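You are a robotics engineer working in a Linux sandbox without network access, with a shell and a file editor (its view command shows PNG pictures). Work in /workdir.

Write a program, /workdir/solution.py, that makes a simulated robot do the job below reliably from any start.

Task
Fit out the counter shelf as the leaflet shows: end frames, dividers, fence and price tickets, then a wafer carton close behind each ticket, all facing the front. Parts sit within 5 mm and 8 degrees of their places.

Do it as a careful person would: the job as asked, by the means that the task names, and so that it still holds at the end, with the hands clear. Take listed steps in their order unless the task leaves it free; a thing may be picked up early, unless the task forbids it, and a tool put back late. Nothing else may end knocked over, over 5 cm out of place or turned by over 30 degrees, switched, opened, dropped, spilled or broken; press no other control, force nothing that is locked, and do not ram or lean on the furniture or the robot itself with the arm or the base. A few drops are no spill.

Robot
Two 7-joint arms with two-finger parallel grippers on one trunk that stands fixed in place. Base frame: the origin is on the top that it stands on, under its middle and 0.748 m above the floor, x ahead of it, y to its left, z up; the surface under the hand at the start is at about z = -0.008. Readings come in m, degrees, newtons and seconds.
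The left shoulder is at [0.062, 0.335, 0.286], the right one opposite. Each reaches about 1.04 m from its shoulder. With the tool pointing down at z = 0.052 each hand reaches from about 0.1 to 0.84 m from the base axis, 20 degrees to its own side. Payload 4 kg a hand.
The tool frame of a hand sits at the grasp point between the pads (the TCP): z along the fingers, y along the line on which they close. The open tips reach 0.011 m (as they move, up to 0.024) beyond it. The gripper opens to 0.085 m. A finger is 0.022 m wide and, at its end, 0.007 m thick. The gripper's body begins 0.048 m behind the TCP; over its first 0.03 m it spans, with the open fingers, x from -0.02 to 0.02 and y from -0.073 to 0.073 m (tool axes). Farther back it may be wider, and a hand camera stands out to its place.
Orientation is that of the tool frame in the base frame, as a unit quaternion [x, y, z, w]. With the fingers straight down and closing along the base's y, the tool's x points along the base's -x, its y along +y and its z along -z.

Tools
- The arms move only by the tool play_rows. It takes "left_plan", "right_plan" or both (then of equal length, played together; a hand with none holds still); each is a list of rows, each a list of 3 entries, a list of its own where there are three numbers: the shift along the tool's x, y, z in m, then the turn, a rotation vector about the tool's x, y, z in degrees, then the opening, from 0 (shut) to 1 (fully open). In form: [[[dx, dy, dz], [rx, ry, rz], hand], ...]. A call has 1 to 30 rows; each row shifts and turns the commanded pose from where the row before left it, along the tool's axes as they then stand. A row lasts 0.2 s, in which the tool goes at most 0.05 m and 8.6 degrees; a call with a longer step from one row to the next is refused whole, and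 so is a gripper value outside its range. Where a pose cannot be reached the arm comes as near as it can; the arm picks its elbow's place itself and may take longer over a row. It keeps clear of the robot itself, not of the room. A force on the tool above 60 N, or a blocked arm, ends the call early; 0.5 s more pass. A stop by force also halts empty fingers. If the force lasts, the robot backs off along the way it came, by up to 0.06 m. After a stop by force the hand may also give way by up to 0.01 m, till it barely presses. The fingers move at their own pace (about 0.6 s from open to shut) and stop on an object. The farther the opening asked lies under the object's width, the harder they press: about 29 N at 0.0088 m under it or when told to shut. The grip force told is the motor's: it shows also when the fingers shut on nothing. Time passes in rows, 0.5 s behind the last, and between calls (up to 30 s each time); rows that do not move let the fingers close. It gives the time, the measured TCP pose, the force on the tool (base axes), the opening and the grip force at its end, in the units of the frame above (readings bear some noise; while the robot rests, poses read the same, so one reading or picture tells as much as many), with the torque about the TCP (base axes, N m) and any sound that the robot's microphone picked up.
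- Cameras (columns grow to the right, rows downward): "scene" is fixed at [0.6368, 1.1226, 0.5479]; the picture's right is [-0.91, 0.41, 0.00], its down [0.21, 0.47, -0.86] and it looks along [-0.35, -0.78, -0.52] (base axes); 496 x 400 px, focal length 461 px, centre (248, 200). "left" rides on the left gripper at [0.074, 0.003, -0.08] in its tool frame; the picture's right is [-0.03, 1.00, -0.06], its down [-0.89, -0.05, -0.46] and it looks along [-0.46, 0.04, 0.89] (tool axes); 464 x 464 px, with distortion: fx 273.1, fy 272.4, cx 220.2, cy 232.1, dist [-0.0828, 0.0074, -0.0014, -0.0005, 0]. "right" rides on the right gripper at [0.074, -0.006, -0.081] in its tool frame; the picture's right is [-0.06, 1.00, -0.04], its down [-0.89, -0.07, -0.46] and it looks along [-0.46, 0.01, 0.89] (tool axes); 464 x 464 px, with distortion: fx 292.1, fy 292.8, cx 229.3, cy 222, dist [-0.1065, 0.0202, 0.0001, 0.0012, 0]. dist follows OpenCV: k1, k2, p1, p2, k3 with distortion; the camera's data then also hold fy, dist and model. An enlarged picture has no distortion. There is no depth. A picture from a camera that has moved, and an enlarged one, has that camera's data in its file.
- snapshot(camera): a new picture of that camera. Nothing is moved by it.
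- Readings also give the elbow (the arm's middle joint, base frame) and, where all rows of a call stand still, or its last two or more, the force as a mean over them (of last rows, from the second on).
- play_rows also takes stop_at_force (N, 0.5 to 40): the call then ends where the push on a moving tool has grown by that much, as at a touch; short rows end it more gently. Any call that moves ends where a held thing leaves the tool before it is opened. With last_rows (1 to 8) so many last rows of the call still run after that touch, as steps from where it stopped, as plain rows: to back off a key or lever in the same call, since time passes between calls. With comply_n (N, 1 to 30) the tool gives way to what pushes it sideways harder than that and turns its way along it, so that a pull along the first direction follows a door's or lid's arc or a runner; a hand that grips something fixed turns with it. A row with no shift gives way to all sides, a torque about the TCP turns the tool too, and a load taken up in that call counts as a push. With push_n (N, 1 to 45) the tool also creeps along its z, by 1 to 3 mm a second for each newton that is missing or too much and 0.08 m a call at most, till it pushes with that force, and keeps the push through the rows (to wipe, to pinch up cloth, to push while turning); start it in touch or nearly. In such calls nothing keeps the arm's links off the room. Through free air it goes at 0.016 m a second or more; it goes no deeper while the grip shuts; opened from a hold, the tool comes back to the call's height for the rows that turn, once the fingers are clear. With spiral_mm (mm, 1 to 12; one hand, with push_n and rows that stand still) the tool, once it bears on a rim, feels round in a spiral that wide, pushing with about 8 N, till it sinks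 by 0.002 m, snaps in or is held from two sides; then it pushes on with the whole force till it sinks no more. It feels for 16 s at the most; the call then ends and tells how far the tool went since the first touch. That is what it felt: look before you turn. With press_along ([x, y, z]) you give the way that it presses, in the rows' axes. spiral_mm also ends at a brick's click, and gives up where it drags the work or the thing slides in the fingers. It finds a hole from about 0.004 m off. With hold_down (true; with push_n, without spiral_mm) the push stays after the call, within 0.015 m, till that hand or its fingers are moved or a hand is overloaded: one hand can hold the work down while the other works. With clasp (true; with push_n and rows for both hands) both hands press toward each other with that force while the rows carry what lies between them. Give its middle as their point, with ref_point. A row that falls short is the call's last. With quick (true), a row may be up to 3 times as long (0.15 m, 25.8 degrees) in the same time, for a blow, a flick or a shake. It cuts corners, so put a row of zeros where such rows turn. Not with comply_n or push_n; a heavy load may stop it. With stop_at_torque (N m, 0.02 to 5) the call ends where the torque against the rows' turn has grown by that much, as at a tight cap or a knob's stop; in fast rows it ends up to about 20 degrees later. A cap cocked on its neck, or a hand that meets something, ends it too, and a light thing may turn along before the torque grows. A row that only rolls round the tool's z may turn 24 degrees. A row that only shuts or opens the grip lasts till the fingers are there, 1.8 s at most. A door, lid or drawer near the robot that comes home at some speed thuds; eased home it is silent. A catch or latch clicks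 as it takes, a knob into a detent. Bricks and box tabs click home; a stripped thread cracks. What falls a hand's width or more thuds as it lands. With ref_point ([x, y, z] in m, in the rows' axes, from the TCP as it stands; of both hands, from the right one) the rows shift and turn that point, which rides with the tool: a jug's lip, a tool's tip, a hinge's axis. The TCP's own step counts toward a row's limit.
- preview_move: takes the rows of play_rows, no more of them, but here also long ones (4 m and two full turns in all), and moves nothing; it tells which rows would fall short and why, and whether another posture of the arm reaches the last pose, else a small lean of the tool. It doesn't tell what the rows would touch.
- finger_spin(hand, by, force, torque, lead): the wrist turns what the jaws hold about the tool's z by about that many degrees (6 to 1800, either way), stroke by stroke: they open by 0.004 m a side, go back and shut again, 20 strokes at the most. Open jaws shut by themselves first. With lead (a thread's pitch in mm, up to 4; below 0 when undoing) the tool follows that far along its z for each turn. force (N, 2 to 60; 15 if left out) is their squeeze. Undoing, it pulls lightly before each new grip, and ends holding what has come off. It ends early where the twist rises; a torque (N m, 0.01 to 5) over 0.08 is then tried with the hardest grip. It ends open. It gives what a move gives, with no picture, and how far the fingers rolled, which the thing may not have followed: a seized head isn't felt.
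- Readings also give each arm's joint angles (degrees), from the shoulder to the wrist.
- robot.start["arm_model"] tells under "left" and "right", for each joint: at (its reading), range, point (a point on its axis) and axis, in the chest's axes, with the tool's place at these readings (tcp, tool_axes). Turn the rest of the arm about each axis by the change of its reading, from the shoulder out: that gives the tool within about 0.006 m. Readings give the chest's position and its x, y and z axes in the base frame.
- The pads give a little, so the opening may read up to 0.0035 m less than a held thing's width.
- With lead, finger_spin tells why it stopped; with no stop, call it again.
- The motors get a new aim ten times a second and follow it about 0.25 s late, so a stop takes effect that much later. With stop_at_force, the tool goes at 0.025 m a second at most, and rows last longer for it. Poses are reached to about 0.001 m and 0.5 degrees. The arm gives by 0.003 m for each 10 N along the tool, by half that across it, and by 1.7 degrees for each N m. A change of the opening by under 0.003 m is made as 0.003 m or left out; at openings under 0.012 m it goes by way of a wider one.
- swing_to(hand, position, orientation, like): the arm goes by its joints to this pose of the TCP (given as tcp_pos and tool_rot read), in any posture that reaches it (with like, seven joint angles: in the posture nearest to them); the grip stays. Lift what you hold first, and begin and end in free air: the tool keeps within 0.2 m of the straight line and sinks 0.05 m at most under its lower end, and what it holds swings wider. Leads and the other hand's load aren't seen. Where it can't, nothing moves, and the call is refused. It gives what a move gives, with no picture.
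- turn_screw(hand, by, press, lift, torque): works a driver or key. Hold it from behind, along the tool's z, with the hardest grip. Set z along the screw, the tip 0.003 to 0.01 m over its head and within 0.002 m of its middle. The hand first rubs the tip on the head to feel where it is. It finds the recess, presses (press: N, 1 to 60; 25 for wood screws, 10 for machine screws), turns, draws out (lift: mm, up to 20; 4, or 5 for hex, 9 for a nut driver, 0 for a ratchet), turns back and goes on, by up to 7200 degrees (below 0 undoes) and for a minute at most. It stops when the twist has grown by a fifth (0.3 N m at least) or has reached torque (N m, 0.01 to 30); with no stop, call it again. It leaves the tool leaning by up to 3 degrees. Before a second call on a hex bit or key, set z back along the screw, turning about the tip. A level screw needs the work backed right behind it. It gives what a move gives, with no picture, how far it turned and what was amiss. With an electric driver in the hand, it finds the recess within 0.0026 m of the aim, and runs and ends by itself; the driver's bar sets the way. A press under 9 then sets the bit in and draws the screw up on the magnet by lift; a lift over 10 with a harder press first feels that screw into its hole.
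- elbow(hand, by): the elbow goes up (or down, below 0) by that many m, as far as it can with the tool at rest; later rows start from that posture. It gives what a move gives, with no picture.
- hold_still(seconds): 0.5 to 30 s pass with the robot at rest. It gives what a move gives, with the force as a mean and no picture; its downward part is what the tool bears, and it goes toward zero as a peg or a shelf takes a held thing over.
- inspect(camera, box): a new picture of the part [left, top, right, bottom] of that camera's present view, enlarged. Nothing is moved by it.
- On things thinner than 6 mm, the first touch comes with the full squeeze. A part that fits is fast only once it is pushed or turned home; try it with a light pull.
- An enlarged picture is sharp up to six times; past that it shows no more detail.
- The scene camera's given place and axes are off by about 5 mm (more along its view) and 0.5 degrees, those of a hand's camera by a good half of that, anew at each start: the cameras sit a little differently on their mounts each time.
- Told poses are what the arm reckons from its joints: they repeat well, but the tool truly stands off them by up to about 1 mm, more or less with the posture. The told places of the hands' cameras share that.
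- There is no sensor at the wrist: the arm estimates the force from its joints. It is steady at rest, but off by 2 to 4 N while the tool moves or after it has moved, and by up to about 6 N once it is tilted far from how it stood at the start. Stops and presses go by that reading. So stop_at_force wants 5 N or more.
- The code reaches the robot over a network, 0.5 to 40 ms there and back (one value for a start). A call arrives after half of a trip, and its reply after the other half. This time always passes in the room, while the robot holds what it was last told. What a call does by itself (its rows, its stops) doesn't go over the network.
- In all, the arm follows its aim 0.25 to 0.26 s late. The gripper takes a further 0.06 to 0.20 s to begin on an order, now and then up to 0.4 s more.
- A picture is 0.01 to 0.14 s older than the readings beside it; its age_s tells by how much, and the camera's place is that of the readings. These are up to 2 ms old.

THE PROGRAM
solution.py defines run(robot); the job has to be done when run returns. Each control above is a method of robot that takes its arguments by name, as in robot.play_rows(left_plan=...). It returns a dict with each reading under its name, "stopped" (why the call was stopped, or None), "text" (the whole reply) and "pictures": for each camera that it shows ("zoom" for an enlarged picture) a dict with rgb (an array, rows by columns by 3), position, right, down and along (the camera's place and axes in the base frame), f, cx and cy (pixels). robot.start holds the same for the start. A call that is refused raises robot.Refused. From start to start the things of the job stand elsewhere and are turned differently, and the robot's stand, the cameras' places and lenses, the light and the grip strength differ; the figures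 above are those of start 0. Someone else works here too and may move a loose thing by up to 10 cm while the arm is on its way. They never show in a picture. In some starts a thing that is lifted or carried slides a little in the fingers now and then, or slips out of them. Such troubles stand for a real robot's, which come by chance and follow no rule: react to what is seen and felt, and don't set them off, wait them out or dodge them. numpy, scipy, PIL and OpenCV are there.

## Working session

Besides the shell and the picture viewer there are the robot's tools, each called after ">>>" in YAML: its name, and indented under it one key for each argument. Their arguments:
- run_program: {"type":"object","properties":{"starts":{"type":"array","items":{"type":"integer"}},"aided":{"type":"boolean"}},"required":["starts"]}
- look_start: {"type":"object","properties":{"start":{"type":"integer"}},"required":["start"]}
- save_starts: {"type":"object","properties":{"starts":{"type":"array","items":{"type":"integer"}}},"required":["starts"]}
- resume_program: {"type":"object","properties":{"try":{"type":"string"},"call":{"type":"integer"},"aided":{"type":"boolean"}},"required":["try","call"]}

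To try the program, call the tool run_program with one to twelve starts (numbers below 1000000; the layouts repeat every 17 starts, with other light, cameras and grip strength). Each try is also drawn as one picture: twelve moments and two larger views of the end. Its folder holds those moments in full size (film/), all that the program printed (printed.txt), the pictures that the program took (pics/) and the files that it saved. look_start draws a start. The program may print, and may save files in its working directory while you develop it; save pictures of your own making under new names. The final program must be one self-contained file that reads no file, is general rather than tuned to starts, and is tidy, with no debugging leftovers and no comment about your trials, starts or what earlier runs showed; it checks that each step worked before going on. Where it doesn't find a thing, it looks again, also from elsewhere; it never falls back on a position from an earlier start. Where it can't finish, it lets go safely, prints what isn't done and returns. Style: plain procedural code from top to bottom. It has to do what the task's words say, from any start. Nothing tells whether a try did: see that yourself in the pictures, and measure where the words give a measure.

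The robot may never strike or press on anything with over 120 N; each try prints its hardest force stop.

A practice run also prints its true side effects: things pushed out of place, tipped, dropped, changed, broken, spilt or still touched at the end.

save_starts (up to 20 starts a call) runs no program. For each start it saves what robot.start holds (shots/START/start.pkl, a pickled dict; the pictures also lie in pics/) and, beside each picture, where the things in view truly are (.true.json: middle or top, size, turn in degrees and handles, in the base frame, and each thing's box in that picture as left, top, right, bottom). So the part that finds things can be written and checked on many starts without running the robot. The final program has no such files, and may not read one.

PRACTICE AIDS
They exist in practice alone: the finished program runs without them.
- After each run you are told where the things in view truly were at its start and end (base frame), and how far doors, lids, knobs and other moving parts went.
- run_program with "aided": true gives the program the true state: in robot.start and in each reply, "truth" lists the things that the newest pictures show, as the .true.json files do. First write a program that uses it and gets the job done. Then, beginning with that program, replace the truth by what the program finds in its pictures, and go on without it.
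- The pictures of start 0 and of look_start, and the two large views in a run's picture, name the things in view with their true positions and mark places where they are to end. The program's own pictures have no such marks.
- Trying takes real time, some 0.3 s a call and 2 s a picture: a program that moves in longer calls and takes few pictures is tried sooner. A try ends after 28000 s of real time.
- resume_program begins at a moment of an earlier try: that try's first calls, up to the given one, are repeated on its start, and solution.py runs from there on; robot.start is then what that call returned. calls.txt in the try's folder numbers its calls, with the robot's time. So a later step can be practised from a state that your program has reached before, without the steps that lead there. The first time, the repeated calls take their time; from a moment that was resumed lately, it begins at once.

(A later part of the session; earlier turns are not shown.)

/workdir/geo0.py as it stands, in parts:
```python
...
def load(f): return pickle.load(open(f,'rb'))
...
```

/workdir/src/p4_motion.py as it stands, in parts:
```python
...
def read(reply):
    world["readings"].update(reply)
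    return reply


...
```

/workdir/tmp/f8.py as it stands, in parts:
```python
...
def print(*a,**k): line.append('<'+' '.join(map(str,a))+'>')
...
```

>>> run_program:
  starts: [3048,3049,3050,3051,3052,3054,3055,3056,3057,3058,3059,3060]

```text
start 3048: the program ran to its end; ended at 1104 s after 751 calls; force stops 0; side effects: none; picture: runs/039_start3048/film.png
truly, at the start (base frame, m): counter shelf middle [0.372, 0.354, 0.076], turned -131.0 degrees; wire fence middle [0.601, 0.67, 0.03], turned -30.0 degrees; tall end frame middle [0.661, 0.514, 0.053], turned -120.0 degrees; tall end frame middle [0.605, 0.546, 0.053], turned -120.0 degrees; low wire divider middle [0.547, 0.58, 0.032], turned -120.0 degrees; low wire divider middle [0.492, 0.612, 0.032], turned -120.0 degrees; low wire divider middle [0.436, 0.644, 0.032], turned -120.0 degrees; red price ticket middle [0.076, 0.159, 0.025], turned 48.0 degrees; raspberry wafer carton middle [0.243, 0.139, 0.065], turned 48.0 degrees; honey wafer carton middle [0.18, 0.067, 0.065], turned 49.0 degrees; green price ticket middle [0.139, 0.231, 0.025], turned -131.0 degrees; pandan wafer carton middle [0.191, 0.185, 0.065], turned 49.0 degrees; purple price ticket middle [0.103, 0.262, 0.025], turned -131.0 degrees; taro wafer carton middle [0.128, 0.113, 0.065], turned 49.0 degrees; counter shelf leaflet middle [0.681, 0.222, 0.127], turned -128.0 degrees; drilled block middle [0.561, 0.602, 0.004], turned -120.0 degrees
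truly, at the end (base frame, m): counter shelf middle [0.372, 0.354, 0.076], turned -131.0 degrees; wire fence middle [0.328, 0.394, 0.058], turned 49.0 degrees; tall end frame middle [0.494, 0.464, 0.081], turned 139.0 degrees; tall end frame middle [0.276, 0.217, 0.081], turned 139.0 degrees; low wire divider middle [0.443, 0.405, 0.059], turned -41.0 degrees; low wire divider middle [0.332, 0.279, 0.059], turned 139.0 degrees; low wire divider middle [0.388, 0.343, 0.059], turned 139.0 degrees; red price ticket middle [0.387, 0.509, 0.029], turned -131.0 degrees; raspberry wafer carton middle [0.431, 0.468, 0.093], turned -132.0 degrees; yellow price ticket middle [0.331, 0.446, 0.029], turned -132.0 degrees; honey wafer carton middle [0.377, 0.405, 0.093], turned -132.0 degrees; green price ticket middle [0.276, 0.383, 0.029], turned -132.0 degrees; pandan wafer carton middle [0.321, 0.343, 0.093], turned -131.0 degrees; purple price ticket middle [0.221, 0.321, 0.029], turned -131.0 degrees; taro wafer carton middle [0.266, 0.282, 0.093], turned -131.0 degrees
The shelf is fitted out.

start 3049: the program ran to its end; ended at 1100 s after 782 calls; force stops 0; side effects: none; picture: runs/039_start3049/film.png
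truly, at the start (base frame, m): counter shelf middle [0.359, 0.369, 0.072], turned -136.0 degrees; wire fence middle [0.639, 0.643, 0.027], turned -43.0 degrees; tall end frame middle [0.661, 0.482, 0.049], turned -133.0 degrees; tall end frame middle [0.616, 0.524, 0.049], turned -133.0 degrees; low wire divider middle [0.568, 0.569, 0.028], turned -133.0 degrees; low wire divider middle [0.523, 0.611, 0.028], turned -133.0 degrees; low wire divider middle [0.477, 0.653, 0.028], turned -133.0 degrees; red price ticket middle [0.049, 0.201, 0.022], turned 46.0 degrees; raspberry wafer carton middle [0.13, 0.122, 0.061], turned 45.0 degrees; yellow price ticket middle [0.147, 0.236, 0.022], turned 46.0 degrees; honey wafer carton middle [0.243, 0.142, 0.061], turned -134.0 degrees; green price ticket middle [0.113, 0.268, 0.022], turned 46.0 degrees; pandan wafer carton middle [0.179, 0.075, 0.061], turned 46.0 degrees; purple price ticket middle [0.082, 0.169, 0.022], turned 46.0 degrees; taro wafer carton middle [0.195, 0.189, 0.061], turned 46.0 degrees; drilled block middle [0.586, 0.587, 0.001], turned -133.0 degrees
truly, at the end (base frame, m): counter shelf middle [0.359, 0.369, 0.072], turned -136.0 degrees; wire fence middle [0.319, 0.41, 0.053], turned 44.0 degrees; tall end frame middle [0.255, 0.243, 0.076], turned 134.0 degrees; tall end frame middle [0.486, 0.466, 0.076], turned 134.0 degrees; low wire divider middle [0.429, 0.411, 0.055], turned 134.0 degrees; low wire divider middle [0.314, 0.3, 0.055], turned 134.0 degrees; low wire divider middle [0.372, 0.355, 0.055], turned 134.0 degrees; red price ticket middle [0.384, 0.517, 0.026], turned -136.0 degrees; raspberry wafer carton middle [0.425, 0.475, 0.088], turned -136.0 degrees; yellow price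 ticket middle [0.326, 0.46, 0.026], turned -136.0 degrees; honey wafer carton middle [0.366, 0.42, 0.088], turned -136.0 degrees; green price ticket middle [0.268, 0.404, 0.026], turned -136.0 degrees; pandan wafer carton middle [0.309, 0.363, 0.088], turned -136.0 degrees; purple price ticket middle [0.21, 0.348, 0.026], turned -136.0 degrees; taro wafer carton middle [0.249, 0.307, 0.088], turned -137.0 degrees
The shelf is fitted out.

start 3050: the program ran to its end; ended at 1119 s after 766 calls; force stops 0; side effects: none; picture: runs/039_start3050/film.png
truly, at the start (base frame, m): counter shelf middle [0.383, 0.273, 0.071], turned -133.0 degrees; wire fence middle [0.631, 0.541, 0.028], turned -34.0 degrees; tall end frame middle [0.677, 0.392, 0.05], turned -124.0 degrees; tall end frame middle [0.627, 0.425, 0.05], turned -124.0 degrees; low wire divider middle [0.575, 0.46, 0.03], turned -124.0 degrees; low wire divider middle [0.526, 0.493, 0.03], turned -124.0 degrees; low wire divider middle [0.477, 0.527, 0.03], turned -124.0 degrees; raspberry wafer carton middle [0.076, 0.089, 0.061], turned 43.0 degrees; yellow price ticket middle [0.032, 0.136, 0.024], turned 43.0 degrees; honey wafer carton middle [0.141, 0.15, 0.061], turned 43.0 degrees; pandan wafer carton middle [0.12, 0.042, 0.061], turned 43.0 degrees; purple price ticket middle [0.097, 0.197, 0.024], turned 43.0 degrees; taro wafer carton middle [0.185, 0.103, 0.061], turned -135.0 degrees; counter shelf leaflet middle [0.567, 0.005, 0.128], turned -156.0 degrees; drilled block middle [0.59, 0.48, 0.004], turned -124.0 degrees; delivery insert middle [0.099, 0.131, 0.005], turned -137.0 degrees
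truly, at the end (base frame, m): counter shelf middle [0.383, 0.273, 0.071], turned -133.0 degrees; wire fence middle [0.342, 0.311, 0.054], turned 47.0 degrees; tall end frame middle [0.504, 0.376, 0.075], turned 137.0 degrees; tall end frame middle [0.288, 0.146, 0.075], turned 137.0 degrees; low wire divider middle [0.448, 0.317, 0.055], turned 137.0 degrees; low wire divider middle [0.342, 0.203, 0.055], turned 137.0 degrees; low wire divider middle [0.395, 0.261, 0.055], turned 137.0 degrees; red price ticket middle [0.401, 0.416, 0.028], turned -133.0 degrees; raspberry wafer carton middle [0.44, 0.378, 0.087], turned -133.0 degrees; yellow price ticket middle [0.347, 0.361, 0.028], turned -133.0 degrees; honey wafer carton middle [0.387, 0.322, 0.087], turned -134.0 degrees; green price ticket middle [0.293, 0.303, 0.028], turned -133.0 degrees; pandan wafer carton middle [0.334, 0.265, 0.087], turned -133.0 degrees; purple price ticket middle [0.241, 0.247, 0.028], turned -134.0 degrees; taro wafer carton middle [0.282, 0.208, 0.087], turned -134.0 degrees; counter shelf leaflet middle [0.567, 0.005, 0.128], turned -156.0 degrees
The shelf is fitted out.

start 3051: the program ran to its end; ended at 1106 s after 808 calls; force stops 0; side effects: none; picture: runs/039_start3051/film.png
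truly, at the start (base frame, m): counter shelf middle [0.366, 0.354, 0.071], turned -138.0 degrees; wire fence middle [0.672, 0.557, 0.028], turned -53.0 degrees; tall end frame middle [0.666, 0.401, 0.049], turned -143.0 degrees; tall end frame middle [0.63, 0.448, 0.049], turned -143.0 degrees; low wire divider middle [0.593, 0.496, 0.029], turned -143.0 degrees; low wire divider middle [0.558, 0.542, 0.029], turned -143.0 degrees; low wire divider middle [0.522, 0.59, 0.029], turned -143.0 degrees; red price ticket middle [0.162, 0.231, 0.023], turned 41.0 degrees; raspberry wafer carton middle [0.138, 0.125, 0.06], turned 41.0 degrees; yellow price ticket middle [0.133, 0.265, 0.023], turned 41.0 degrees; honey wafer carton middle [0.18, 0.077, 0.06], turned -139.0 degrees; green price ticket middle [0.095, 0.173, 0.023], turned 41.0 degrees; pandan wafer carton middle [0.204, 0.183, 0.06], turned -139.0 degrees; purple price ticket middle [0.066, 0.206, 0.023], turned 41.0 degrees; taro wafer carton middle [0.246, 0.135, 0.06], turned 41.0 degrees; drilled block middle [0.612, 0.512, 0.004], turned -143.0 degrees
truly, at the end (base frame, m): counter shelf middle [0.347, 0.4, 0.071], turned -138.0 degrees; wire fence middle [0.31, 0.441, 0.054], turned -138.0 degrees; tall end frame middle [0.475, 0.493, 0.075], turned 132.0 degrees; tall end frame middle [0.244, 0.281, 0.075], turned 132.0 degrees; low wire divider middle [0.36, 0.388, 0.055], turned 132.0 degrees; low wire divider middle [0.416, 0.439, 0.055], turned 132.0 degrees; low wire divider middle [0.303, 0.335, 0.055], turned 133.0 degrees; red price ticket middle [0.375, 0.541, 0.027], turned -138.0 degrees; raspberry wafer carton middle [0.414, 0.499, 0.086], turned -138.0 degrees; yellow price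 ticket middle [0.319, 0.488, 0.027], turned -137.0 degrees; honey wafer carton middle [0.357, 0.447, 0.086], turned -137.0 degrees; green price ticket middle [0.262, 0.436, 0.027], turned -138.0 degrees; pandan wafer carton middle [0.298, 0.395, 0.086], turned -138.0 degrees; purple price ticket middle [0.206, 0.384, 0.027], turned -138.0 degrees; taro wafer carton middle [0.243, 0.344, 0.086], turned -138.0 degrees
Held up: the right camera does not see the shelf where it was.
The shelf is fitted out.

start 3052: the program ran to its end; ended at 1196 s after 860 calls; force stops 0; side effects: none; picture: runs/039_start3052/film.png
truly, at the start (base frame, m): counter shelf middle [0.368, 0.366, 0.07], turned -142.0 degrees; wire fence middle [0.635, 0.636, 0.028], turned -43.0 degrees; tall end frame middle [0.658, 0.483, 0.049], turned -133.0 degrees; tall end frame middle [0.615, 0.523, 0.049], turned -133.0 degrees; low wire divider middle [0.569, 0.565, 0.029], turned -133.0 degrees; low wire divider middle [0.526, 0.605, 0.029], turned -133.0 degrees; low wire divider middle [0.482, 0.645, 0.029], turned -133.0 degrees; red price ticket middle [0.118, 0.268, 0.023], turned 46.0 degrees; raspberry wafer carton middle [0.179, 0.084, 0.06], turned 46.0 degrees; yellow price ticket middle [0.088, 0.174, 0.023], turned -134.0 degrees; honey wafer carton middle [0.241, 0.147, 0.06], turned 46.0 degrees; green price ticket middle [0.15, 0.237, 0.023], turned 46.0 degrees; pandan wafer carton middle [0.133, 0.129, 0.06], turned 46.0 degrees; purple price ticket middle [0.056, 0.205, 0.023], turned 46.0 degrees; taro wafer carton middle [0.195, 0.192, 0.06], turned 46.0 degrees; counter shelf leaflet middle [0.576, 0.083, 0.127], turned -142.0 degrees
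truly, at the end (base frame, m): counter shelf middle [0.331, 0.404, 0.07], turned -143.0 degrees; wire fence middle [0.298, 0.448, 0.053], turned 37.0 degrees; tall end frame middle [0.464, 0.483, 0.074], turned -53.0 degrees; tall end frame middle [0.219, 0.298, 0.074], turned -53.0 degrees; low wire divider middle [0.402, 0.437, 0.055], turned -53.0 degrees; low wire divider middle [0.342, 0.39, 0.055], turned 127.0 degrees; low wire divider middle [0.28, 0.344, 0.055], turned 127.0 degrees; red price ticket middle [0.371, 0.54, 0.027], turned -143.0 degrees; raspberry wafer carton middle [0.405, 0.496, 0.085], turned -143.0 degrees; yellow price ticket middle [0.31, 0.494, 0.027], turned -143.0 degrees; honey wafer carton middle [0.343, 0.45, 0.085], turned -143.0 degrees; green price ticket middle [0.249, 0.448, 0.027], turned -142.0 degrees; pandan wafer carton middle [0.282, 0.404, 0.085], turned -143.0 degrees; purple price ticket middle [0.188, 0.402, 0.027], turned -142.0 degrees; taro wafer carton middle [0.222, 0.358, 0.085], turned -142.0 degrees; counter shelf leaflet middle [0.576, 0.083, 0.127], turned -142.0 degrees
Held up: the right camera does not see the shelf where it was.
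The shelf is fitted out.

start 3054: the program ran to its end; ended at 1151 s after 779 calls; force stops 0; side effects: none; picture: runs/039_start3054/film.png
truly, at the start (base frame, m): counter shelf middle [0.313, 0.338, 0.066], turned -123.0 degrees; wire fence middle [0.503, 0.63, 0.026], turned -36.0 degrees; tall end frame middle [0.542, 0.488, 0.046], turned -126.0 degrees; tall end frame middle [0.496, 0.521, 0.046], turned -126.0 degrees; low wire divider middle [0.448, 0.555, 0.027], turned -126.0 degrees; low wire divider middle [0.402, 0.588, 0.027], turned -126.0 degrees; low wire divider middle [0.357, 0.621, 0.027], turned -126.0 degrees; red price ticket middle [0.065, 0.206, 0.021], turned 52.0 degrees; raspberry wafer carton middle [0.194, 0.105, 0.056], turned 52.0 degrees; yellow price ticket middle [0.098, 0.18, 0.021], turned 52.0 degrees; honey wafer carton middle [0.142, 0.039, 0.056], turned 52.0 degrees; green price ticket middle [0.013, 0.14, 0.021], turned -128.0 degrees; pandan wafer carton middle [0.146, 0.143, 0.056], turned 52.0 degrees; purple price ticket middle [0.046, 0.114, 0.021], turned 52.0 degrees; taro wafer carton middle [0.094, 0.076, 0.056], turned 52.0 degrees; counter shelf leaflet middle [0.518, 0.051, 0.127], turned -114.0 degrees
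truly, at the end (base frame, m): counter shelf middle [0.313, 0.338, 0.066], turned -123.0 degrees; wire fence middle [0.269, 0.366, 0.05], turned 57.0 degrees; tall end frame middle [0.247, 0.205, 0.07], turned 147.0 degrees; tall end frame middle [0.408, 0.454, 0.07], turned 147.0 degrees; low wire divider middle [0.287, 0.267, 0.051], turned 147.0 degrees; low wire divider middle [0.367, 0.39, 0.051], turned 147.0 degrees; low wire divider middle [0.327, 0.328, 0.051], turned 147.0 degrees; red price ticket middle [0.305, 0.474, 0.025], turned -123.0 degrees; raspberry wafer carton middle [0.351, 0.446, 0.081], turned -123.0 degrees; yellow price ticket middle [0.265, 0.413, 0.025], turned -123.0 degrees; honey wafer carton middle [0.31, 0.383, 0.081], turned -123.0 degrees; green price ticket middle [0.225, 0.351, 0.025], turned -123.0 degrees; pandan wafer carton middle [0.27, 0.323, 0.081], turned -123.0 degrees; purple price ticket middle [0.185, 0.289, 0.025], turned -123.0 degrees; taro wafer carton middle [0.23, 0.26, 0.081], turned -123.0 degrees; counter shelf leaflet middle [0.518, 0.051, 0.127], turned -114.0 degrees
The purple ticket: the right hand was stopped (out of reach).
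The shelf is fitted out.

start 3055: the program ran to its end; ended at 1112 s after 767 calls; force stops 0; side effects: none; picture: runs/039_start3055/film.png
truly, at the start (base frame, m): counter shelf middle [0.374, 0.317, 0.063], turned -144.0 degrees; wire fence middle [0.66, 0.546, 0.022], turned -53.0 degrees; tall end frame middle [0.655, 0.397, 0.042], turned -143.0 degrees; tall end frame middle [0.621, 0.443, 0.042], turned -143.0 degrees; low wire divider middle [0.584, 0.491, 0.023], turned -143.0 degrees; low wire divider middle [0.55, 0.536, 0.023], turned -143.0 degrees; low wire divider middle [0.516, 0.582, 0.023], turned -143.0 degrees; red price ticket middle [0.064, 0.161, 0.017], turned 38.0 degrees; raspberry wafer carton middle [0.14, 0.064, 0.053], turned 38.0 degrees; yellow price ticket middle [0.131, 0.214, 0.017], turned -142.0 degrees; honey wafer carton middle [0.169, 0.165, 0.053], turned 38.0 degrees; green price ticket middle [0.105, 0.247, 0.017], turned 38.0 degrees; pandan wafer carton middle [0.102, 0.113, 0.053], turned -142.0 degrees; purple price ticket middle [0.038, 0.194, 0.017], turned -142.0 degrees; taro wafer carton middle [0.207, 0.117, 0.053], turned -142.0 degrees; counter shelf leaflet middle [0.631, 0.053, 0.123], turned -154.0 degrees
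truly, at the end (base frame, m): counter shelf middle [0.374, 0.317, 0.063], turned -144.0 degrees; wire fence middle [0.342, 0.36, 0.046], turned -144.0 degrees; tall end frame middle [0.506, 0.391, 0.067], turned 126.0 degrees; tall end frame middle [0.267, 0.218, 0.067], turned 126.0 degrees; low wire divider middle [0.445, 0.347, 0.048], turned 126.0 degrees; low wire divider middle [0.324, 0.26, 0.048], turned 126.0 degrees; low wire divider middle [0.384, 0.303, 0.048], turned 126.0 degrees; red price ticket middle [0.416, 0.447, 0.021], turned -144.0 degrees; raspberry wafer carton middle [0.445, 0.405, 0.078], turned -143.0 degrees; yellow price ticket middle [0.356, 0.405, 0.021], turned -144.0 degrees; honey wafer carton middle [0.387, 0.361, 0.078], turned -143.0 degrees; green price ticket middle [0.297, 0.361, 0.021], turned -144.0 degrees; pandan wafer carton middle [0.329, 0.318, 0.078], turned -143.0 degrees; purple price ticket middle [0.237, 0.318, 0.021], turned -144.0 degrees; taro wafer carton middle [0.267, 0.275, 0.078], turned -143.0 degrees
The shelf is fitted out.

start 3056: the program ran to its end; ended at 1127 s after 770 calls; force stops 0; side effects: none; picture: runs/039_start3056/film.png
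truly, at the start (base frame, m): counter shelf middle [0.401, 0.351, 0.07], turned -140.0 degrees; wire fence middle [0.68, 0.581, 0.03], turned -46.0 degrees; tall end frame middle [0.694, 0.436, 0.05], turned -136.0 degrees; tall end frame middle [0.655, 0.476, 0.05], turned -136.0 degrees; low wire divider middle [0.614, 0.518, 0.031], turned -136.0 degrees; low wire divider middle [0.575, 0.558, 0.031], turned -136.0 degrees; low wire divider middle [0.536, 0.598, 0.031], turned -136.0 degrees; red price ticket middle [0.165, 0.246, 0.026], turned -135.0 degrees; raspberry wafer carton middle [0.15, 0.144, 0.06], turned -135.0 degrees; yellow price ticket middle [0.077, 0.216, 0.026], turned 46.0 degrees; honey wafer carton middle [0.251, 0.161, 0.06], turned 44.0 degrees; green price ticket middle [0.136, 0.275, 0.026], turned 45.0 degrees; pandan wafer carton middle [0.193, 0.102, 0.06], turned 45.0 degrees; purple price ticket middle [0.107, 0.187, 0.026], turned -135.0 degrees; taro wafer carton middle [0.208, 0.204, 0.06], turned 47.0 degrees; counter shelf leaflet middle [0.618, 0.094, 0.131], turned -135.0 degrees
truly, at the end (base frame, m): counter shelf middle [0.401, 0.351, 0.07], turned -140.0 degrees; wire fence middle [0.368, 0.391, 0.054], turned -140.0 degrees; tall end frame middle [0.522, 0.433, 0.074], turned 130.0 degrees; tall end frame middle [0.304, 0.247, 0.074], turned 130.0 degrees; low wire divider middle [0.357, 0.292, 0.055], turned 130.0 degrees; low wire divider middle [0.468, 0.386, 0.055], turned 130.0 degrees; low wire divider middle [0.412, 0.339, 0.055], turned 130.0 degrees; red price ticket middle [0.433, 0.483, 0.029], turned -140.0 degrees; raspberry wafer carton middle [0.466, 0.443, 0.084], turned -140.0 degrees; yellow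 price ticket middle [0.377, 0.435, 0.029], turned -140.0 degrees; honey wafer carton middle [0.412, 0.395, 0.084], turned -139.0 degrees; green price ticket middle [0.322, 0.389, 0.029], turned -140.0 degrees; pandan wafer carton middle [0.356, 0.347, 0.084], turned -140.0 degrees; purple price ticket middle [0.266, 0.341, 0.029], turned -140.0 degrees; taro wafer carton middle [0.302, 0.301, 0.084], turned -140.0 degrees
The shelf is fitted out.

start 3057: the program ran to its end; ended at 1206 s after 813 calls; force stops 0; side effects: none; picture: runs/039_start3057/film.png
truly, at the start (base frame, m): counter shelf middle [0.395, 0.342, 0.071], turned -135.0 degrees; wire fence middle [0.643, 0.612, 0.03], turned -43.0 degrees; tall end frame middle [0.664, 0.465, 0.05], turned -133.0 degrees; tall end frame middle [0.622, 0.503, 0.05], turned -133.0 degrees; low wire divider middle [0.579, 0.544, 0.032], turned -133.0 degrees; low wire divider middle [0.537, 0.583, 0.032], turned -133.0 degrees; low wire divider middle [0.496, 0.621, 0.032], turned -133.0 degrees; red price ticket middle [0.141, 0.266, 0.026], turned 40.0 degrees; raspberry wafer carton middle [0.142, 0.132, 0.061], turned 40.0 degrees; yellow price ticket middle [0.168, 0.234, 0.026], turned -140.0 degrees; honey wafer carton middle [0.182, 0.085, 0.061], turned 40.0 degrees; green price ticket middle [0.103, 0.179, 0.026], turned 39.0 degrees; pandan wafer carton middle [0.207, 0.187, 0.061], turned 40.0 degrees; purple price ticket middle [0.076, 0.212, 0.026], turned -140.0 degrees; taro wafer carton middle [0.246, 0.14, 0.061], turned -141.0 degrees; counter shelf leaflet middle [0.596, 0.025, 0.131], turned -131.0 degrees
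truly, at the end (base frame, m): counter shelf middle [0.395, 0.342, 0.071], turned -135.0 degrees; wire fence middle [0.357, 0.379, 0.055], turned 45.0 degrees; tall end frame middle [0.302, 0.223, 0.075], turned 135.0 degrees; tall end frame middle [0.508, 0.433, 0.075], turned 135.0 degrees; low wire divider middle [0.355, 0.278, 0.056], turned 135.0 degrees; low wire divider middle [0.458, 0.382, 0.056], turned 135.0 degrees; low wire divider middle [0.408, 0.331, 0.056], turned 135.0 degrees; red price ticket middle [0.414, 0.477, 0.03], turned -135.0 degrees; raspberry wafer carton middle [0.452, 0.44, 0.086], turned -135.0 degrees; yellow price ticket middle [0.362, 0.424, 0.03], turned -135.0 degrees; honey wafer carton middle [0.4, 0.388, 0.086], turned -134.0 degrees; green price ticket middle [0.311, 0.372, 0.03], turned -135.0 degrees; pandan wafer carton middle [0.349, 0.336, 0.086], turned -134.0 degrees; purple price ticket middle [0.259, 0.32, 0.03], turned -134.0 degrees; taro wafer carton middle [0.298, 0.283, 0.086], turned -135.0 degrees; counter shelf leaflet middle [0.596, 0.025, 0.131], turned -131.0 degrees
The shelf is fitted out.

start 3058: the program ran to its end; ended at 1190 s after 862 calls; force stops 0; side effects: none; picture: runs/039_start3058/film.png
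truly, at the start (base frame, m): counter shelf middle [0.314, 0.343, 0.074], turned -133.0 degrees; wire fence middle [0.61, 0.575, 0.03], turned -54.0 degrees; tall end frame middle [0.602, 0.416, 0.052], turned -144.0 degrees; tall end frame middle [0.567, 0.464, 0.052], turned -144.0 degrees; low wire divider middle [0.529, 0.515, 0.032], turned -144.0 degrees; low wire divider middle [0.493, 0.564, 0.032], turned -144.0 degrees; low wire divider middle [0.457, 0.613, 0.032], turned -144.0 degrees; raspberry wafer carton middle [0.206, 0.11, 0.064], turned 50.0 degrees; yellow price ticket middle [0.046, 0.124, 0.026], turned 50.0 degrees; honey wafer carton middle [0.155, 0.152, 0.064], turned 50.0 degrees; green price ticket middle [0.105, 0.194, 0.026], turned -130.0 degrees; pandan wafer carton middle [0.148, 0.039, 0.064], turned 50.0 degrees; purple price ticket middle [0.07, 0.223, 0.026], turned -130.0 degrees; taro wafer carton middle [0.097, 0.081, 0.064], turned 50.0 degrees; counter shelf leaflet middle [0.551, 0.045, 0.129], turned -138.0 degrees; drilled block middle [0.549, 0.531, 0.005], turned -144.0 degrees
truly, at the end (base frame, m): counter shelf middle [0.314, 0.343, 0.074], turned -133.0 degrees; wire fence middle [0.272, 0.382, 0.056], turned 47.0 degrees; tall end frame middle [0.218, 0.212, 0.078], turned 137.0 degrees; tall end frame middle [0.437, 0.449, 0.078], turned 137.0 degrees; low wire divider middle [0.326, 0.33, 0.058], turned 137.0 degrees; low wire divider middle [0.382, 0.39, 0.058], turned 137.0 degrees; low wire divider middle [0.273, 0.271, 0.058], turned 137.0 degrees; red price ticket middle [0.33, 0.49, 0.03], turned -133.0 degrees; raspberry wafer carton middle [0.372, 0.452, 0.09], turned -132.0 degrees; yellow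 price ticket middle [0.276, 0.43, 0.03], turned -133.0 degrees; honey wafer carton middle [0.319, 0.392, 0.09], turned -133.0 degrees; green price ticket middle [0.222, 0.373, 0.03], turned -133.0 degrees; pandan wafer carton middle [0.266, 0.334, 0.09], turned -133.0 degrees; purple price ticket middle [0.169, 0.314, 0.03], turned -133.0 degrees; taro wafer carton middle [0.211, 0.277, 0.09], turned -133.0 degrees; counter shelf leaflet middle [0.551, 0.045, 0.129], turned -138.0 degrees
The shelf is fitted out.

start 3059: the program ran to its end; ended at 1249 s after 891 calls; force stops 0; side effects: none; picture: runs/039_start3059/film.png
truly, at the start (base frame, m): counter shelf middle [0.296, 0.336, 0.077], turned -136.0 degrees; wire fence middle [0.596, 0.578, 0.033], turned -39.0 degrees; tall end frame middle [0.63, 0.421, 0.055], turned -129.0 degrees; tall end frame middle [0.582, 0.46, 0.055], turned -129.0 degrees; low wire divider middle [0.532, 0.501, 0.034], turned -129.0 degrees; low wire divider middle [0.484, 0.539, 0.034], turned -129.0 degrees; low wire divider middle [0.437, 0.578, 0.034], turned -129.0 degrees; red price ticket middle [0.061, 0.211, 0.028], turned 48.0 degrees; raspberry wafer carton middle [0.084, 0.068, 0.066], turned 49.0 degrees; yellow price ticket middle [0.096, 0.181, 0.028], turned -132.0 degrees; honey wafer carton middle [0.145, 0.137, 0.066], turned 47.0 degrees; pandan wafer carton middle [0.134, 0.024, 0.066], turned -132.0 degrees; purple price ticket middle [0.035, 0.112, 0.028], turned -132.0 degrees; taro wafer carton middle [0.195, 0.093, 0.066], turned 48.0 degrees; counter shelf leaflet middle [0.583, 0.092, 0.131], turned -132.0 degrees; drilled block middle [0.549, 0.52, 0.008], turned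 -129.0 degrees
truly, at the end (base frame, m): counter shelf middle [0.296, 0.336, 0.077], turned -136.0 degrees; wire fence middle [0.257, 0.376, 0.059], turned -136.0 degrees; tall end frame middle [0.193, 0.209, 0.081], turned 134.0 degrees; tall end frame middle [0.425, 0.436, 0.081], turned 134.0 degrees; low wire divider middle [0.309, 0.323, 0.061], turned 134.0 degrees; low wire divider middle [0.252, 0.268, 0.061], turned 134.0 degrees; low wire divider middle [0.366, 0.378, 0.061], turned 134.0 degrees; red price ticket middle [0.321, 0.482, 0.032], turned -136.0 degrees; raspberry wafer carton middle [0.361, 0.442, 0.093], turned -136.0 degrees; yellow price ticket middle [0.263, 0.426, 0.032], turned -136.0 degrees; honey wafer carton middle [0.304, 0.385, 0.093], turned -136.0 degrees; green price ticket middle [0.207, 0.371, 0.032], turned -136.0 degrees; pandan wafer carton middle [0.246, 0.329, 0.093], turned -135.0 degrees; purple price ticket middle [0.149, 0.315, 0.032], turned -136.0 degrees; taro wafer carton middle [0.19, 0.274, 0.093], turned -135.0 degrees; counter shelf leaflet middle [0.583, 0.092, 0.131], turned -132.0 degrees
The shelf is fitted out.

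start 3060: the program ran to its end; ended at 1156 s after 807 calls; force stops 0; side effects: none; picture: runs/039_start3060/film.png
truly, at the start (base frame, m): counter shelf middle [0.319, 0.304, 0.066], turned -134.0 degrees; wire fence middle [0.542, 0.602, 0.024], turned -40.0 degrees; tall end frame middle [0.57, 0.453, 0.045], turned -130.0 degrees; tall end frame middle [0.526, 0.49, 0.045], turned -130.0 degrees; low wire divider middle [0.48, 0.53, 0.026], turned -130.0 degrees; low wire divider middle [0.435, 0.568, 0.026], turned -130.0 degrees; low wire divider middle [0.391, 0.605, 0.026], turned -130.0 degrees; raspberry wafer carton middle [0.073, 0.087, 0.056], turned 48.0 degrees; yellow price ticket middle [0.085, 0.194, 0.02], turned 48.0 degrees; honey wafer carton middle [0.119, 0.045, 0.056], turned 48.0 degrees; pandan wafer carton middle [0.178, 0.109, 0.056], turned -132.0 degrees; taro wafer carton middle [0.131, 0.151, 0.056], turned -133.0 degrees; counter shelf leaflet middle [0.561, 0.068, 0.125], turned -147.0 degrees; drilled block middle [0.496, 0.548, 0.001], turned -130.0 degrees; delivery insert middle [0.091, 0.129, 0.002], turned -132.0 degrees
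truly, at the end (base frame, m): counter shelf middle [0.319, 0.304, 0.066], turned -134.0 degrees; wire fence middle [0.28, 0.342, 0.05], turned -134.0 degrees; tall end frame middle [0.223, 0.183, 0.07], turned 136.0 degrees; tall end frame middle [0.436, 0.4, 0.07], turned 136.0 degrees; low wire divider middle [0.384, 0.346, 0.051], turned 136.0 degrees; low wire divider middle [0.331, 0.292, 0.051], turned 136.0 degrees; low wire divider middle [0.278, 0.239, 0.051], turned 135.0 degrees; red price ticket middle [0.338, 0.443, 0.024], turned -135.0 degrees; raspberry wafer carton middle [0.378, 0.406, 0.081], turned -135.0 degrees; yellow price ticket middle [0.286, 0.388, 0.024], turned -134.0 degrees; honey wafer carton middle [0.324, 0.351, 0.081], turned -134.0 degrees; green price ticket middle [0.233, 0.336, 0.024], turned -134.0 degrees; pandan wafer carton middle [0.271, 0.299, 0.081], turned -135.0 degrees; purple price ticket middle [0.18, 0.282, 0.024], turned -135.0 degrees; taro wafer carton middle [0.218, 0.245, 0.081], turned -135.0 degrees; counter shelf leaflet middle [0.561, 0.068, 0.125], turned -147.0 degrees
The shelf is fitted out.
```

```bash
cd /workdir && cat tmp/chk3.py; cat > tmp/d039.txt <<'EOF'
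3048 372 354 -131 328 394 494 464 276 217 443 405 332 279 388 343 387 509 431 468 331 446 377 405 276 383 321 343 221 321 266 282
3049 359 369 -136 319 410 255 243 486 466 429 411 314 300 372 355 384 517 425 475 326 460 366 420 268 404 309 363 210 348 249 307
3050 383 273 -133 342 311 504 376 288 146 448 317 342 203 395 261 401 416 440 378 347 361 387 322 293 303 334 265 241 247 282 208
3051 347 400 -138 310 441 475 493 244 281 360 388 416 439 303 335 375 541 414 499 319 488 357 447 262 436 298 395 206 384 243 344
3052 331 404 -143 298 448 464 483 219 298 402 437 342 390 280 344 371 540 405 496 310 494 343 450 249 448 282 404 188 402 222 358
3054 313 338 -123 269 366 247 205 408 454 287 267 367 390 327 328 305 474 351 446 265 413 310 383 225 351 270 323 185 289 230 260
3055 374 317 -144 342 360 506 391 267 218 445 347 324 260 384 303 416 447 445 405 356 405 387 361 297 361 329 318 237 318 267 275
3056 401 351 -140 368 391 522 433 304 247 357 292 468 386 412 339 433 483 466 443 377 435 412 395 322 389 356 347 266 341 302 301
3057 395 342 -135 357 379 302 223 508 433 355 278 458 382 408 331 414 477 452 440 362 424 400 388 311 372 349 336 259 320 298 283
3058 314 343 -133 272 382 218 212 437 449 326 330 382 390 273 271 330 490 372 452 276 430 319 392 222 373 266 334 169 314 211 277
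3059 296 336 -136 257 376 193 209 425 436 309 323 252 268 366 378 321 482 361 442 263 426 304 385 207 371 246 329 149 315 190 274
3060 319 304 -134 280 342 223 183 436 400 384 346 331 292 278 239 338 443 378 406 286 388 324 351 233 336 271 299 180 282 218 245
EOF
python3 - <<'EOF'
import re
s=open('/workdir/tmp/chk.py').read()
s=re.sub(r"D='''.*?'''","D='''"+open('/workdir/tmp/d039.txt').read().strip()+"'''",s,count=1,flags=re.S)
open('/workdir/tmp/chk.py','w').write(s)
EOF
python3 tmp/chk3.py
```

```text
import numpy as np,pickle,glob
np.set_printoptions(precision=1,suppress=True,linewidth=150)
src=open('tmp/chk.py').read(); D=src.split("'''")[1]
rows=[]
for l in D.split('\n'):
    v=list(map(float,l.split())); rows.append((str(int(v[0])),complex(v[1],v[2]),v[3],np.array(v[4::2])+1j*np.array(v[5::2])))
names=['wire fence']+['tall end frame']*2+['low wire divider']*3+['red price','raspberry','yellow price','honey','green price','pandan','purple price','taro']
scales={}
for r in sorted(glob.glob('runs/02[5-9]*')+glob.glob('runs/03[01]*')):
    try: e=pickle.load(open(r+'/end.pk','rb'))
    except Exception: continue
    scales.setdefault(int(r[14:])%17,[]).append(e['scale'])
    T=glob.glob(r+'/endtruth.pk') and pickle.load(open(r+'/endtruth.pk','rb'))
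    if not T or int(r[14:])>1000: continue
    T=list(T); P=[]
    try:
        for n in names: t=next(t for t in T if t['name'].startswith(n)); T.remove(t); P.append(1000*complex(*t['centre'][:2]))
        sh=next(t for t in T if t['name']=='counter shelf')
    except StopIteration: continue
    rows.append((r[14:],1000*complex(*sh['centre'][:2]),sh['yaw'],np.array(P)))
E=[];F=[]
lanes=np.array([-117,-39,39,117.])
for n,s,yaw,P in rows:
    sc=np.median(scales[int(n)%17])
    a=np.r_[lanes-54j,-24j,32j]*sc; b=np.r_[P[6::2],P[0],s]
    R=np.sum((b-b.mean())*np.conj(a-a.mean())); R/=abs(R); L=(P-s)/R+32j*sc
    e=L[7::2]-(lanes+2.5j)*sc
    fr=np.abs(np.abs(L[1:3].real)+1j*L[1:3].imag-(156+50j)*sc)
    if abs(e).max()<10: E.append(e); F.append(fr.max())
    if len(n)==4: print(n,e,'frames',fr)
E=np.array(E); print(len(E),'mean',E.mean(0),'sd x',E.real.std(0),'sd y',E.imag.std(0),'max',np.abs(E).max(0),max(F))
3048 [ 0.1+0.2j -0. +1.4j  0.5+0.5j -0.5-0.4j] frames [3.  0.5]
3049 [-0.3+0.5j -0.3-1.2j -0.3-0.1j  1.1-1.7j] frames [1.4 2.6]
3050 [0.6-1.4j 0.3-1.5j 0.8-0.9j 0.6+0.5j] frames [3.3 2.9]
3051 [-1.1+1.8j -0.8+1.3j  0.9-0.5j -0.9-0.4j] frames [3.5 2.7]
3052 [ 0.3+0.2j  0.9-0.5j  0.8-0.6j -0.1-0.2j] frames [0.8 0.8]
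3054 [-1.8+0.8j  0.4+0.6j -0.5-0.3j  1.1+0.3j] frames [1.5 3. ]
3055 [ 1.6-1.8j  0.6-0.1j -1. +0.7j  0.7-0.7j] frames [2.8 2.9]
3056 [-0.6-0.7j -0.7+0.9j  0.7+1.3j -0.7+1.4j] frames [1.1 3.5]
3057 [ 0.2-0.2j  0.4-0.9j -0.2-0.9j -0. -0.1j] frames [3.3 2.7]
3058 [-1. -0.9j  0. +0.5j -0.5+0.6j -0.4-1.5j] frames [3.4 3.2]
3059 [-1.2-0.6j -0.1+0.5j  1. +0.2j -0.1+0.6j] frames [3.4 3.1]
3060 [-1.4-1.j   0.6-1.j  -0.4-2.3j  0.1-2.2j] frames [3.4 1.2]
29 mean [-0.3+0.6j -0. +0.5j -0.2+0.6j  0.1+0.4j] sd x [0.8 0.7 0.7 0.7] sd y [1.2 0.9 1.3 1.3] max [2.9 2.2 3.3 2.8] 4.195644379934058
```

View /workdir/runs/039_start3052/film.png

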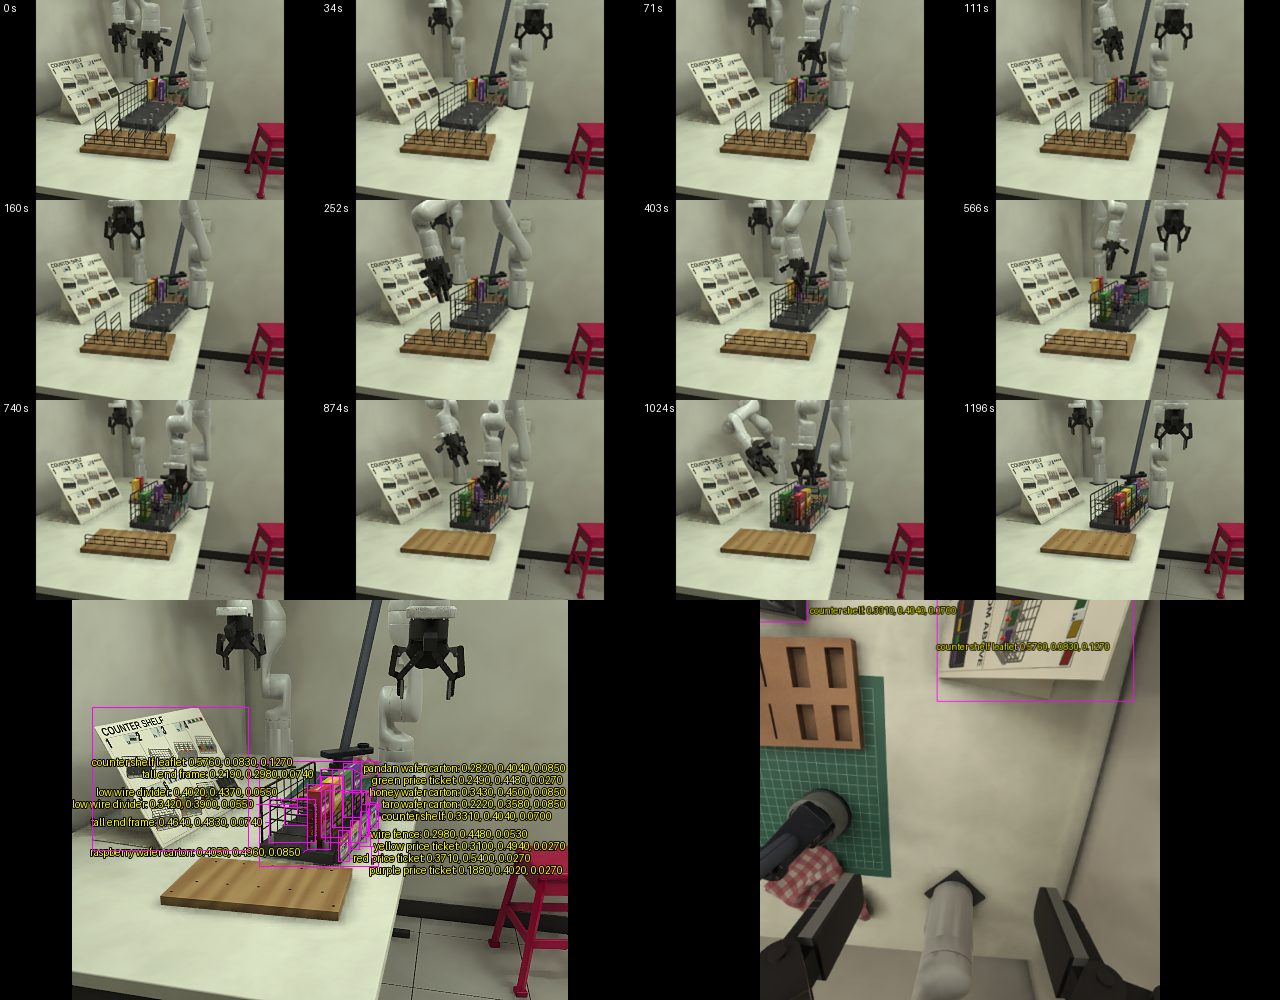

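```bash
cd /workdir && md5sum solution.py /tmp/final_v2.py && cat > tmp/chk7.py <<'EOF'
import numpy as np,pickle,glob
scales={}
for r in glob.glob('runs/03[0-8]*'):
    try: scales.setdefault(int(r[14:])%17,[]).append(pickle.load(open(r+'/end.pk','rb'))['scale'])
    except Exception: pass
lanes=np.array([-117,-39,39,117.]); W=[]
for l in open('tmp/d039.txt'):
    v=list(map(float,l.split())); n=int(v[0]); s=complex(v[1],v[2]); P=np.array(v[4::2])+1j*np.array(v[5::2]); sc=np.median(scales[n%17])
    a=np.r_[lanes-54j,-24j,32j]*sc; b=np.r_[P[6::2],P[0],s]
    R=np.sum((b-b.mean())*np.conj(a-a.mean())); R/=abs(R); L=(P-s)/R+32j*sc
    near=lambda x,t:np.abs(x[:,None]-np.array(t)*sc).min(0).max()
    w=[abs(L[0]+24j*sc),near(L[1:3],[-156+50j,156+50j]),near(L[3:6],[-78+50j,50j,78+50j]),np.abs(L[6::2]-(lanes-54j)*sc).max(),np.abs(L[7::2]-(lanes+2j)*sc).max()]
    W.append(w); print(n,'fitted-told yaw %.1f'%(np.degrees(np.angle(R))-v[3]),'fence %.1f frames %.1f dividers %.1f tickets %.1f cartons %.1f'%tuple(w))
print('worst',np.max(W,0).round(1))
EOF
python3 tmp/chk7.py; for r in runs/039_*; do echo "$(basename $r): $(tr '\n' ' ' < $r/printed.txt)"; done; cat tmp/s0.txt tmp/s1.txt | wc -l; cat tmp/s0.txt tmp/s1.txt | grep -c '!!'
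```

```text
781195911fcb432eb88b62ba502e33fd  solution.py
781195911fcb432eb88b62ba502e33fd  /tmp/final_v2.py
3048 fitted-told yaw -0.4 fence 0.9 frames 3.1 dividers 2.3 tickets 1.4 cartons 2.0
3049 fitted-told yaw 0.2 fence 0.6 frames 2.6 dividers 1.1 tickets 0.8 cartons 1.7
3050 fitted-told yaw -0.4 fence 0.6 frames 3.3 dividers 1.7 tickets 1.5 cartons 1.1
3051 fitted-told yaw 0.7 fence 0.7 frames 3.5 dividers 1.4 tickets 1.3 cartons 2.6
3052 fitted-told yaw 0.1 fence 0.3 frames 0.9 dividers 1.1 tickets 0.7 cartons 0.9
3054 fitted-told yaw 0.1 fence 0.5 frames 3.0 dividers 0.9 tickets 1.3 cartons 2.2
3055 fitted-told yaw -0.1 fence 0.9 frames 3.1 dividers 1.3 tickets 0.9 cartons 2.2
3056 fitted-told yaw 0.3 fence 0.7 frames 3.5 dividers 1.4 tickets 1.3 cartons 2.0
3057 fitted-told yaw 0.5 fence 0.4 frames 3.2 dividers 1.3 tickets 1.3 cartons 0.6
3058 fitted-told yaw 0.5 fence 0.7 frames 3.5 dividers 1.8 tickets 1.1 cartons 1.2
3059 fitted-told yaw 0.2 fence 1.2 frames 3.5 dividers 0.6 tickets 0.8 cartons 1.3
3060 fitted-told yaw -0.5 fence 0.5 frames 3.3 dividers 1.0 tickets 1.1 cartons 1.8
worst [1.2 3.5 2.3 1.5 2.6]
039_start3048: The shelf is fitted out. 
039_start3049: The shelf is fitted out. 
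039_start3050: The shelf is fitted out. 
039_start3051: Held up: the right camera does not see the shelf where it was. The shelf is fitted out. 
039_start3052: Held up: the right camera does not see the shelf where it was. The shelf is fitted out. 
039_start3054: The purple ticket: the right hand was stopped (out of reach). The shelf is fitted out. 
039_start3055: The shelf is fitted out. 
039_start3056: The shelf is fitted out. 
039_start3057: The shelf is fitted out. 
039_start3058: The shelf is fitted out. 
039_start3059: The shelf is fitted out. 
039_start3060: The shelf is fitted out. 
90
8
```

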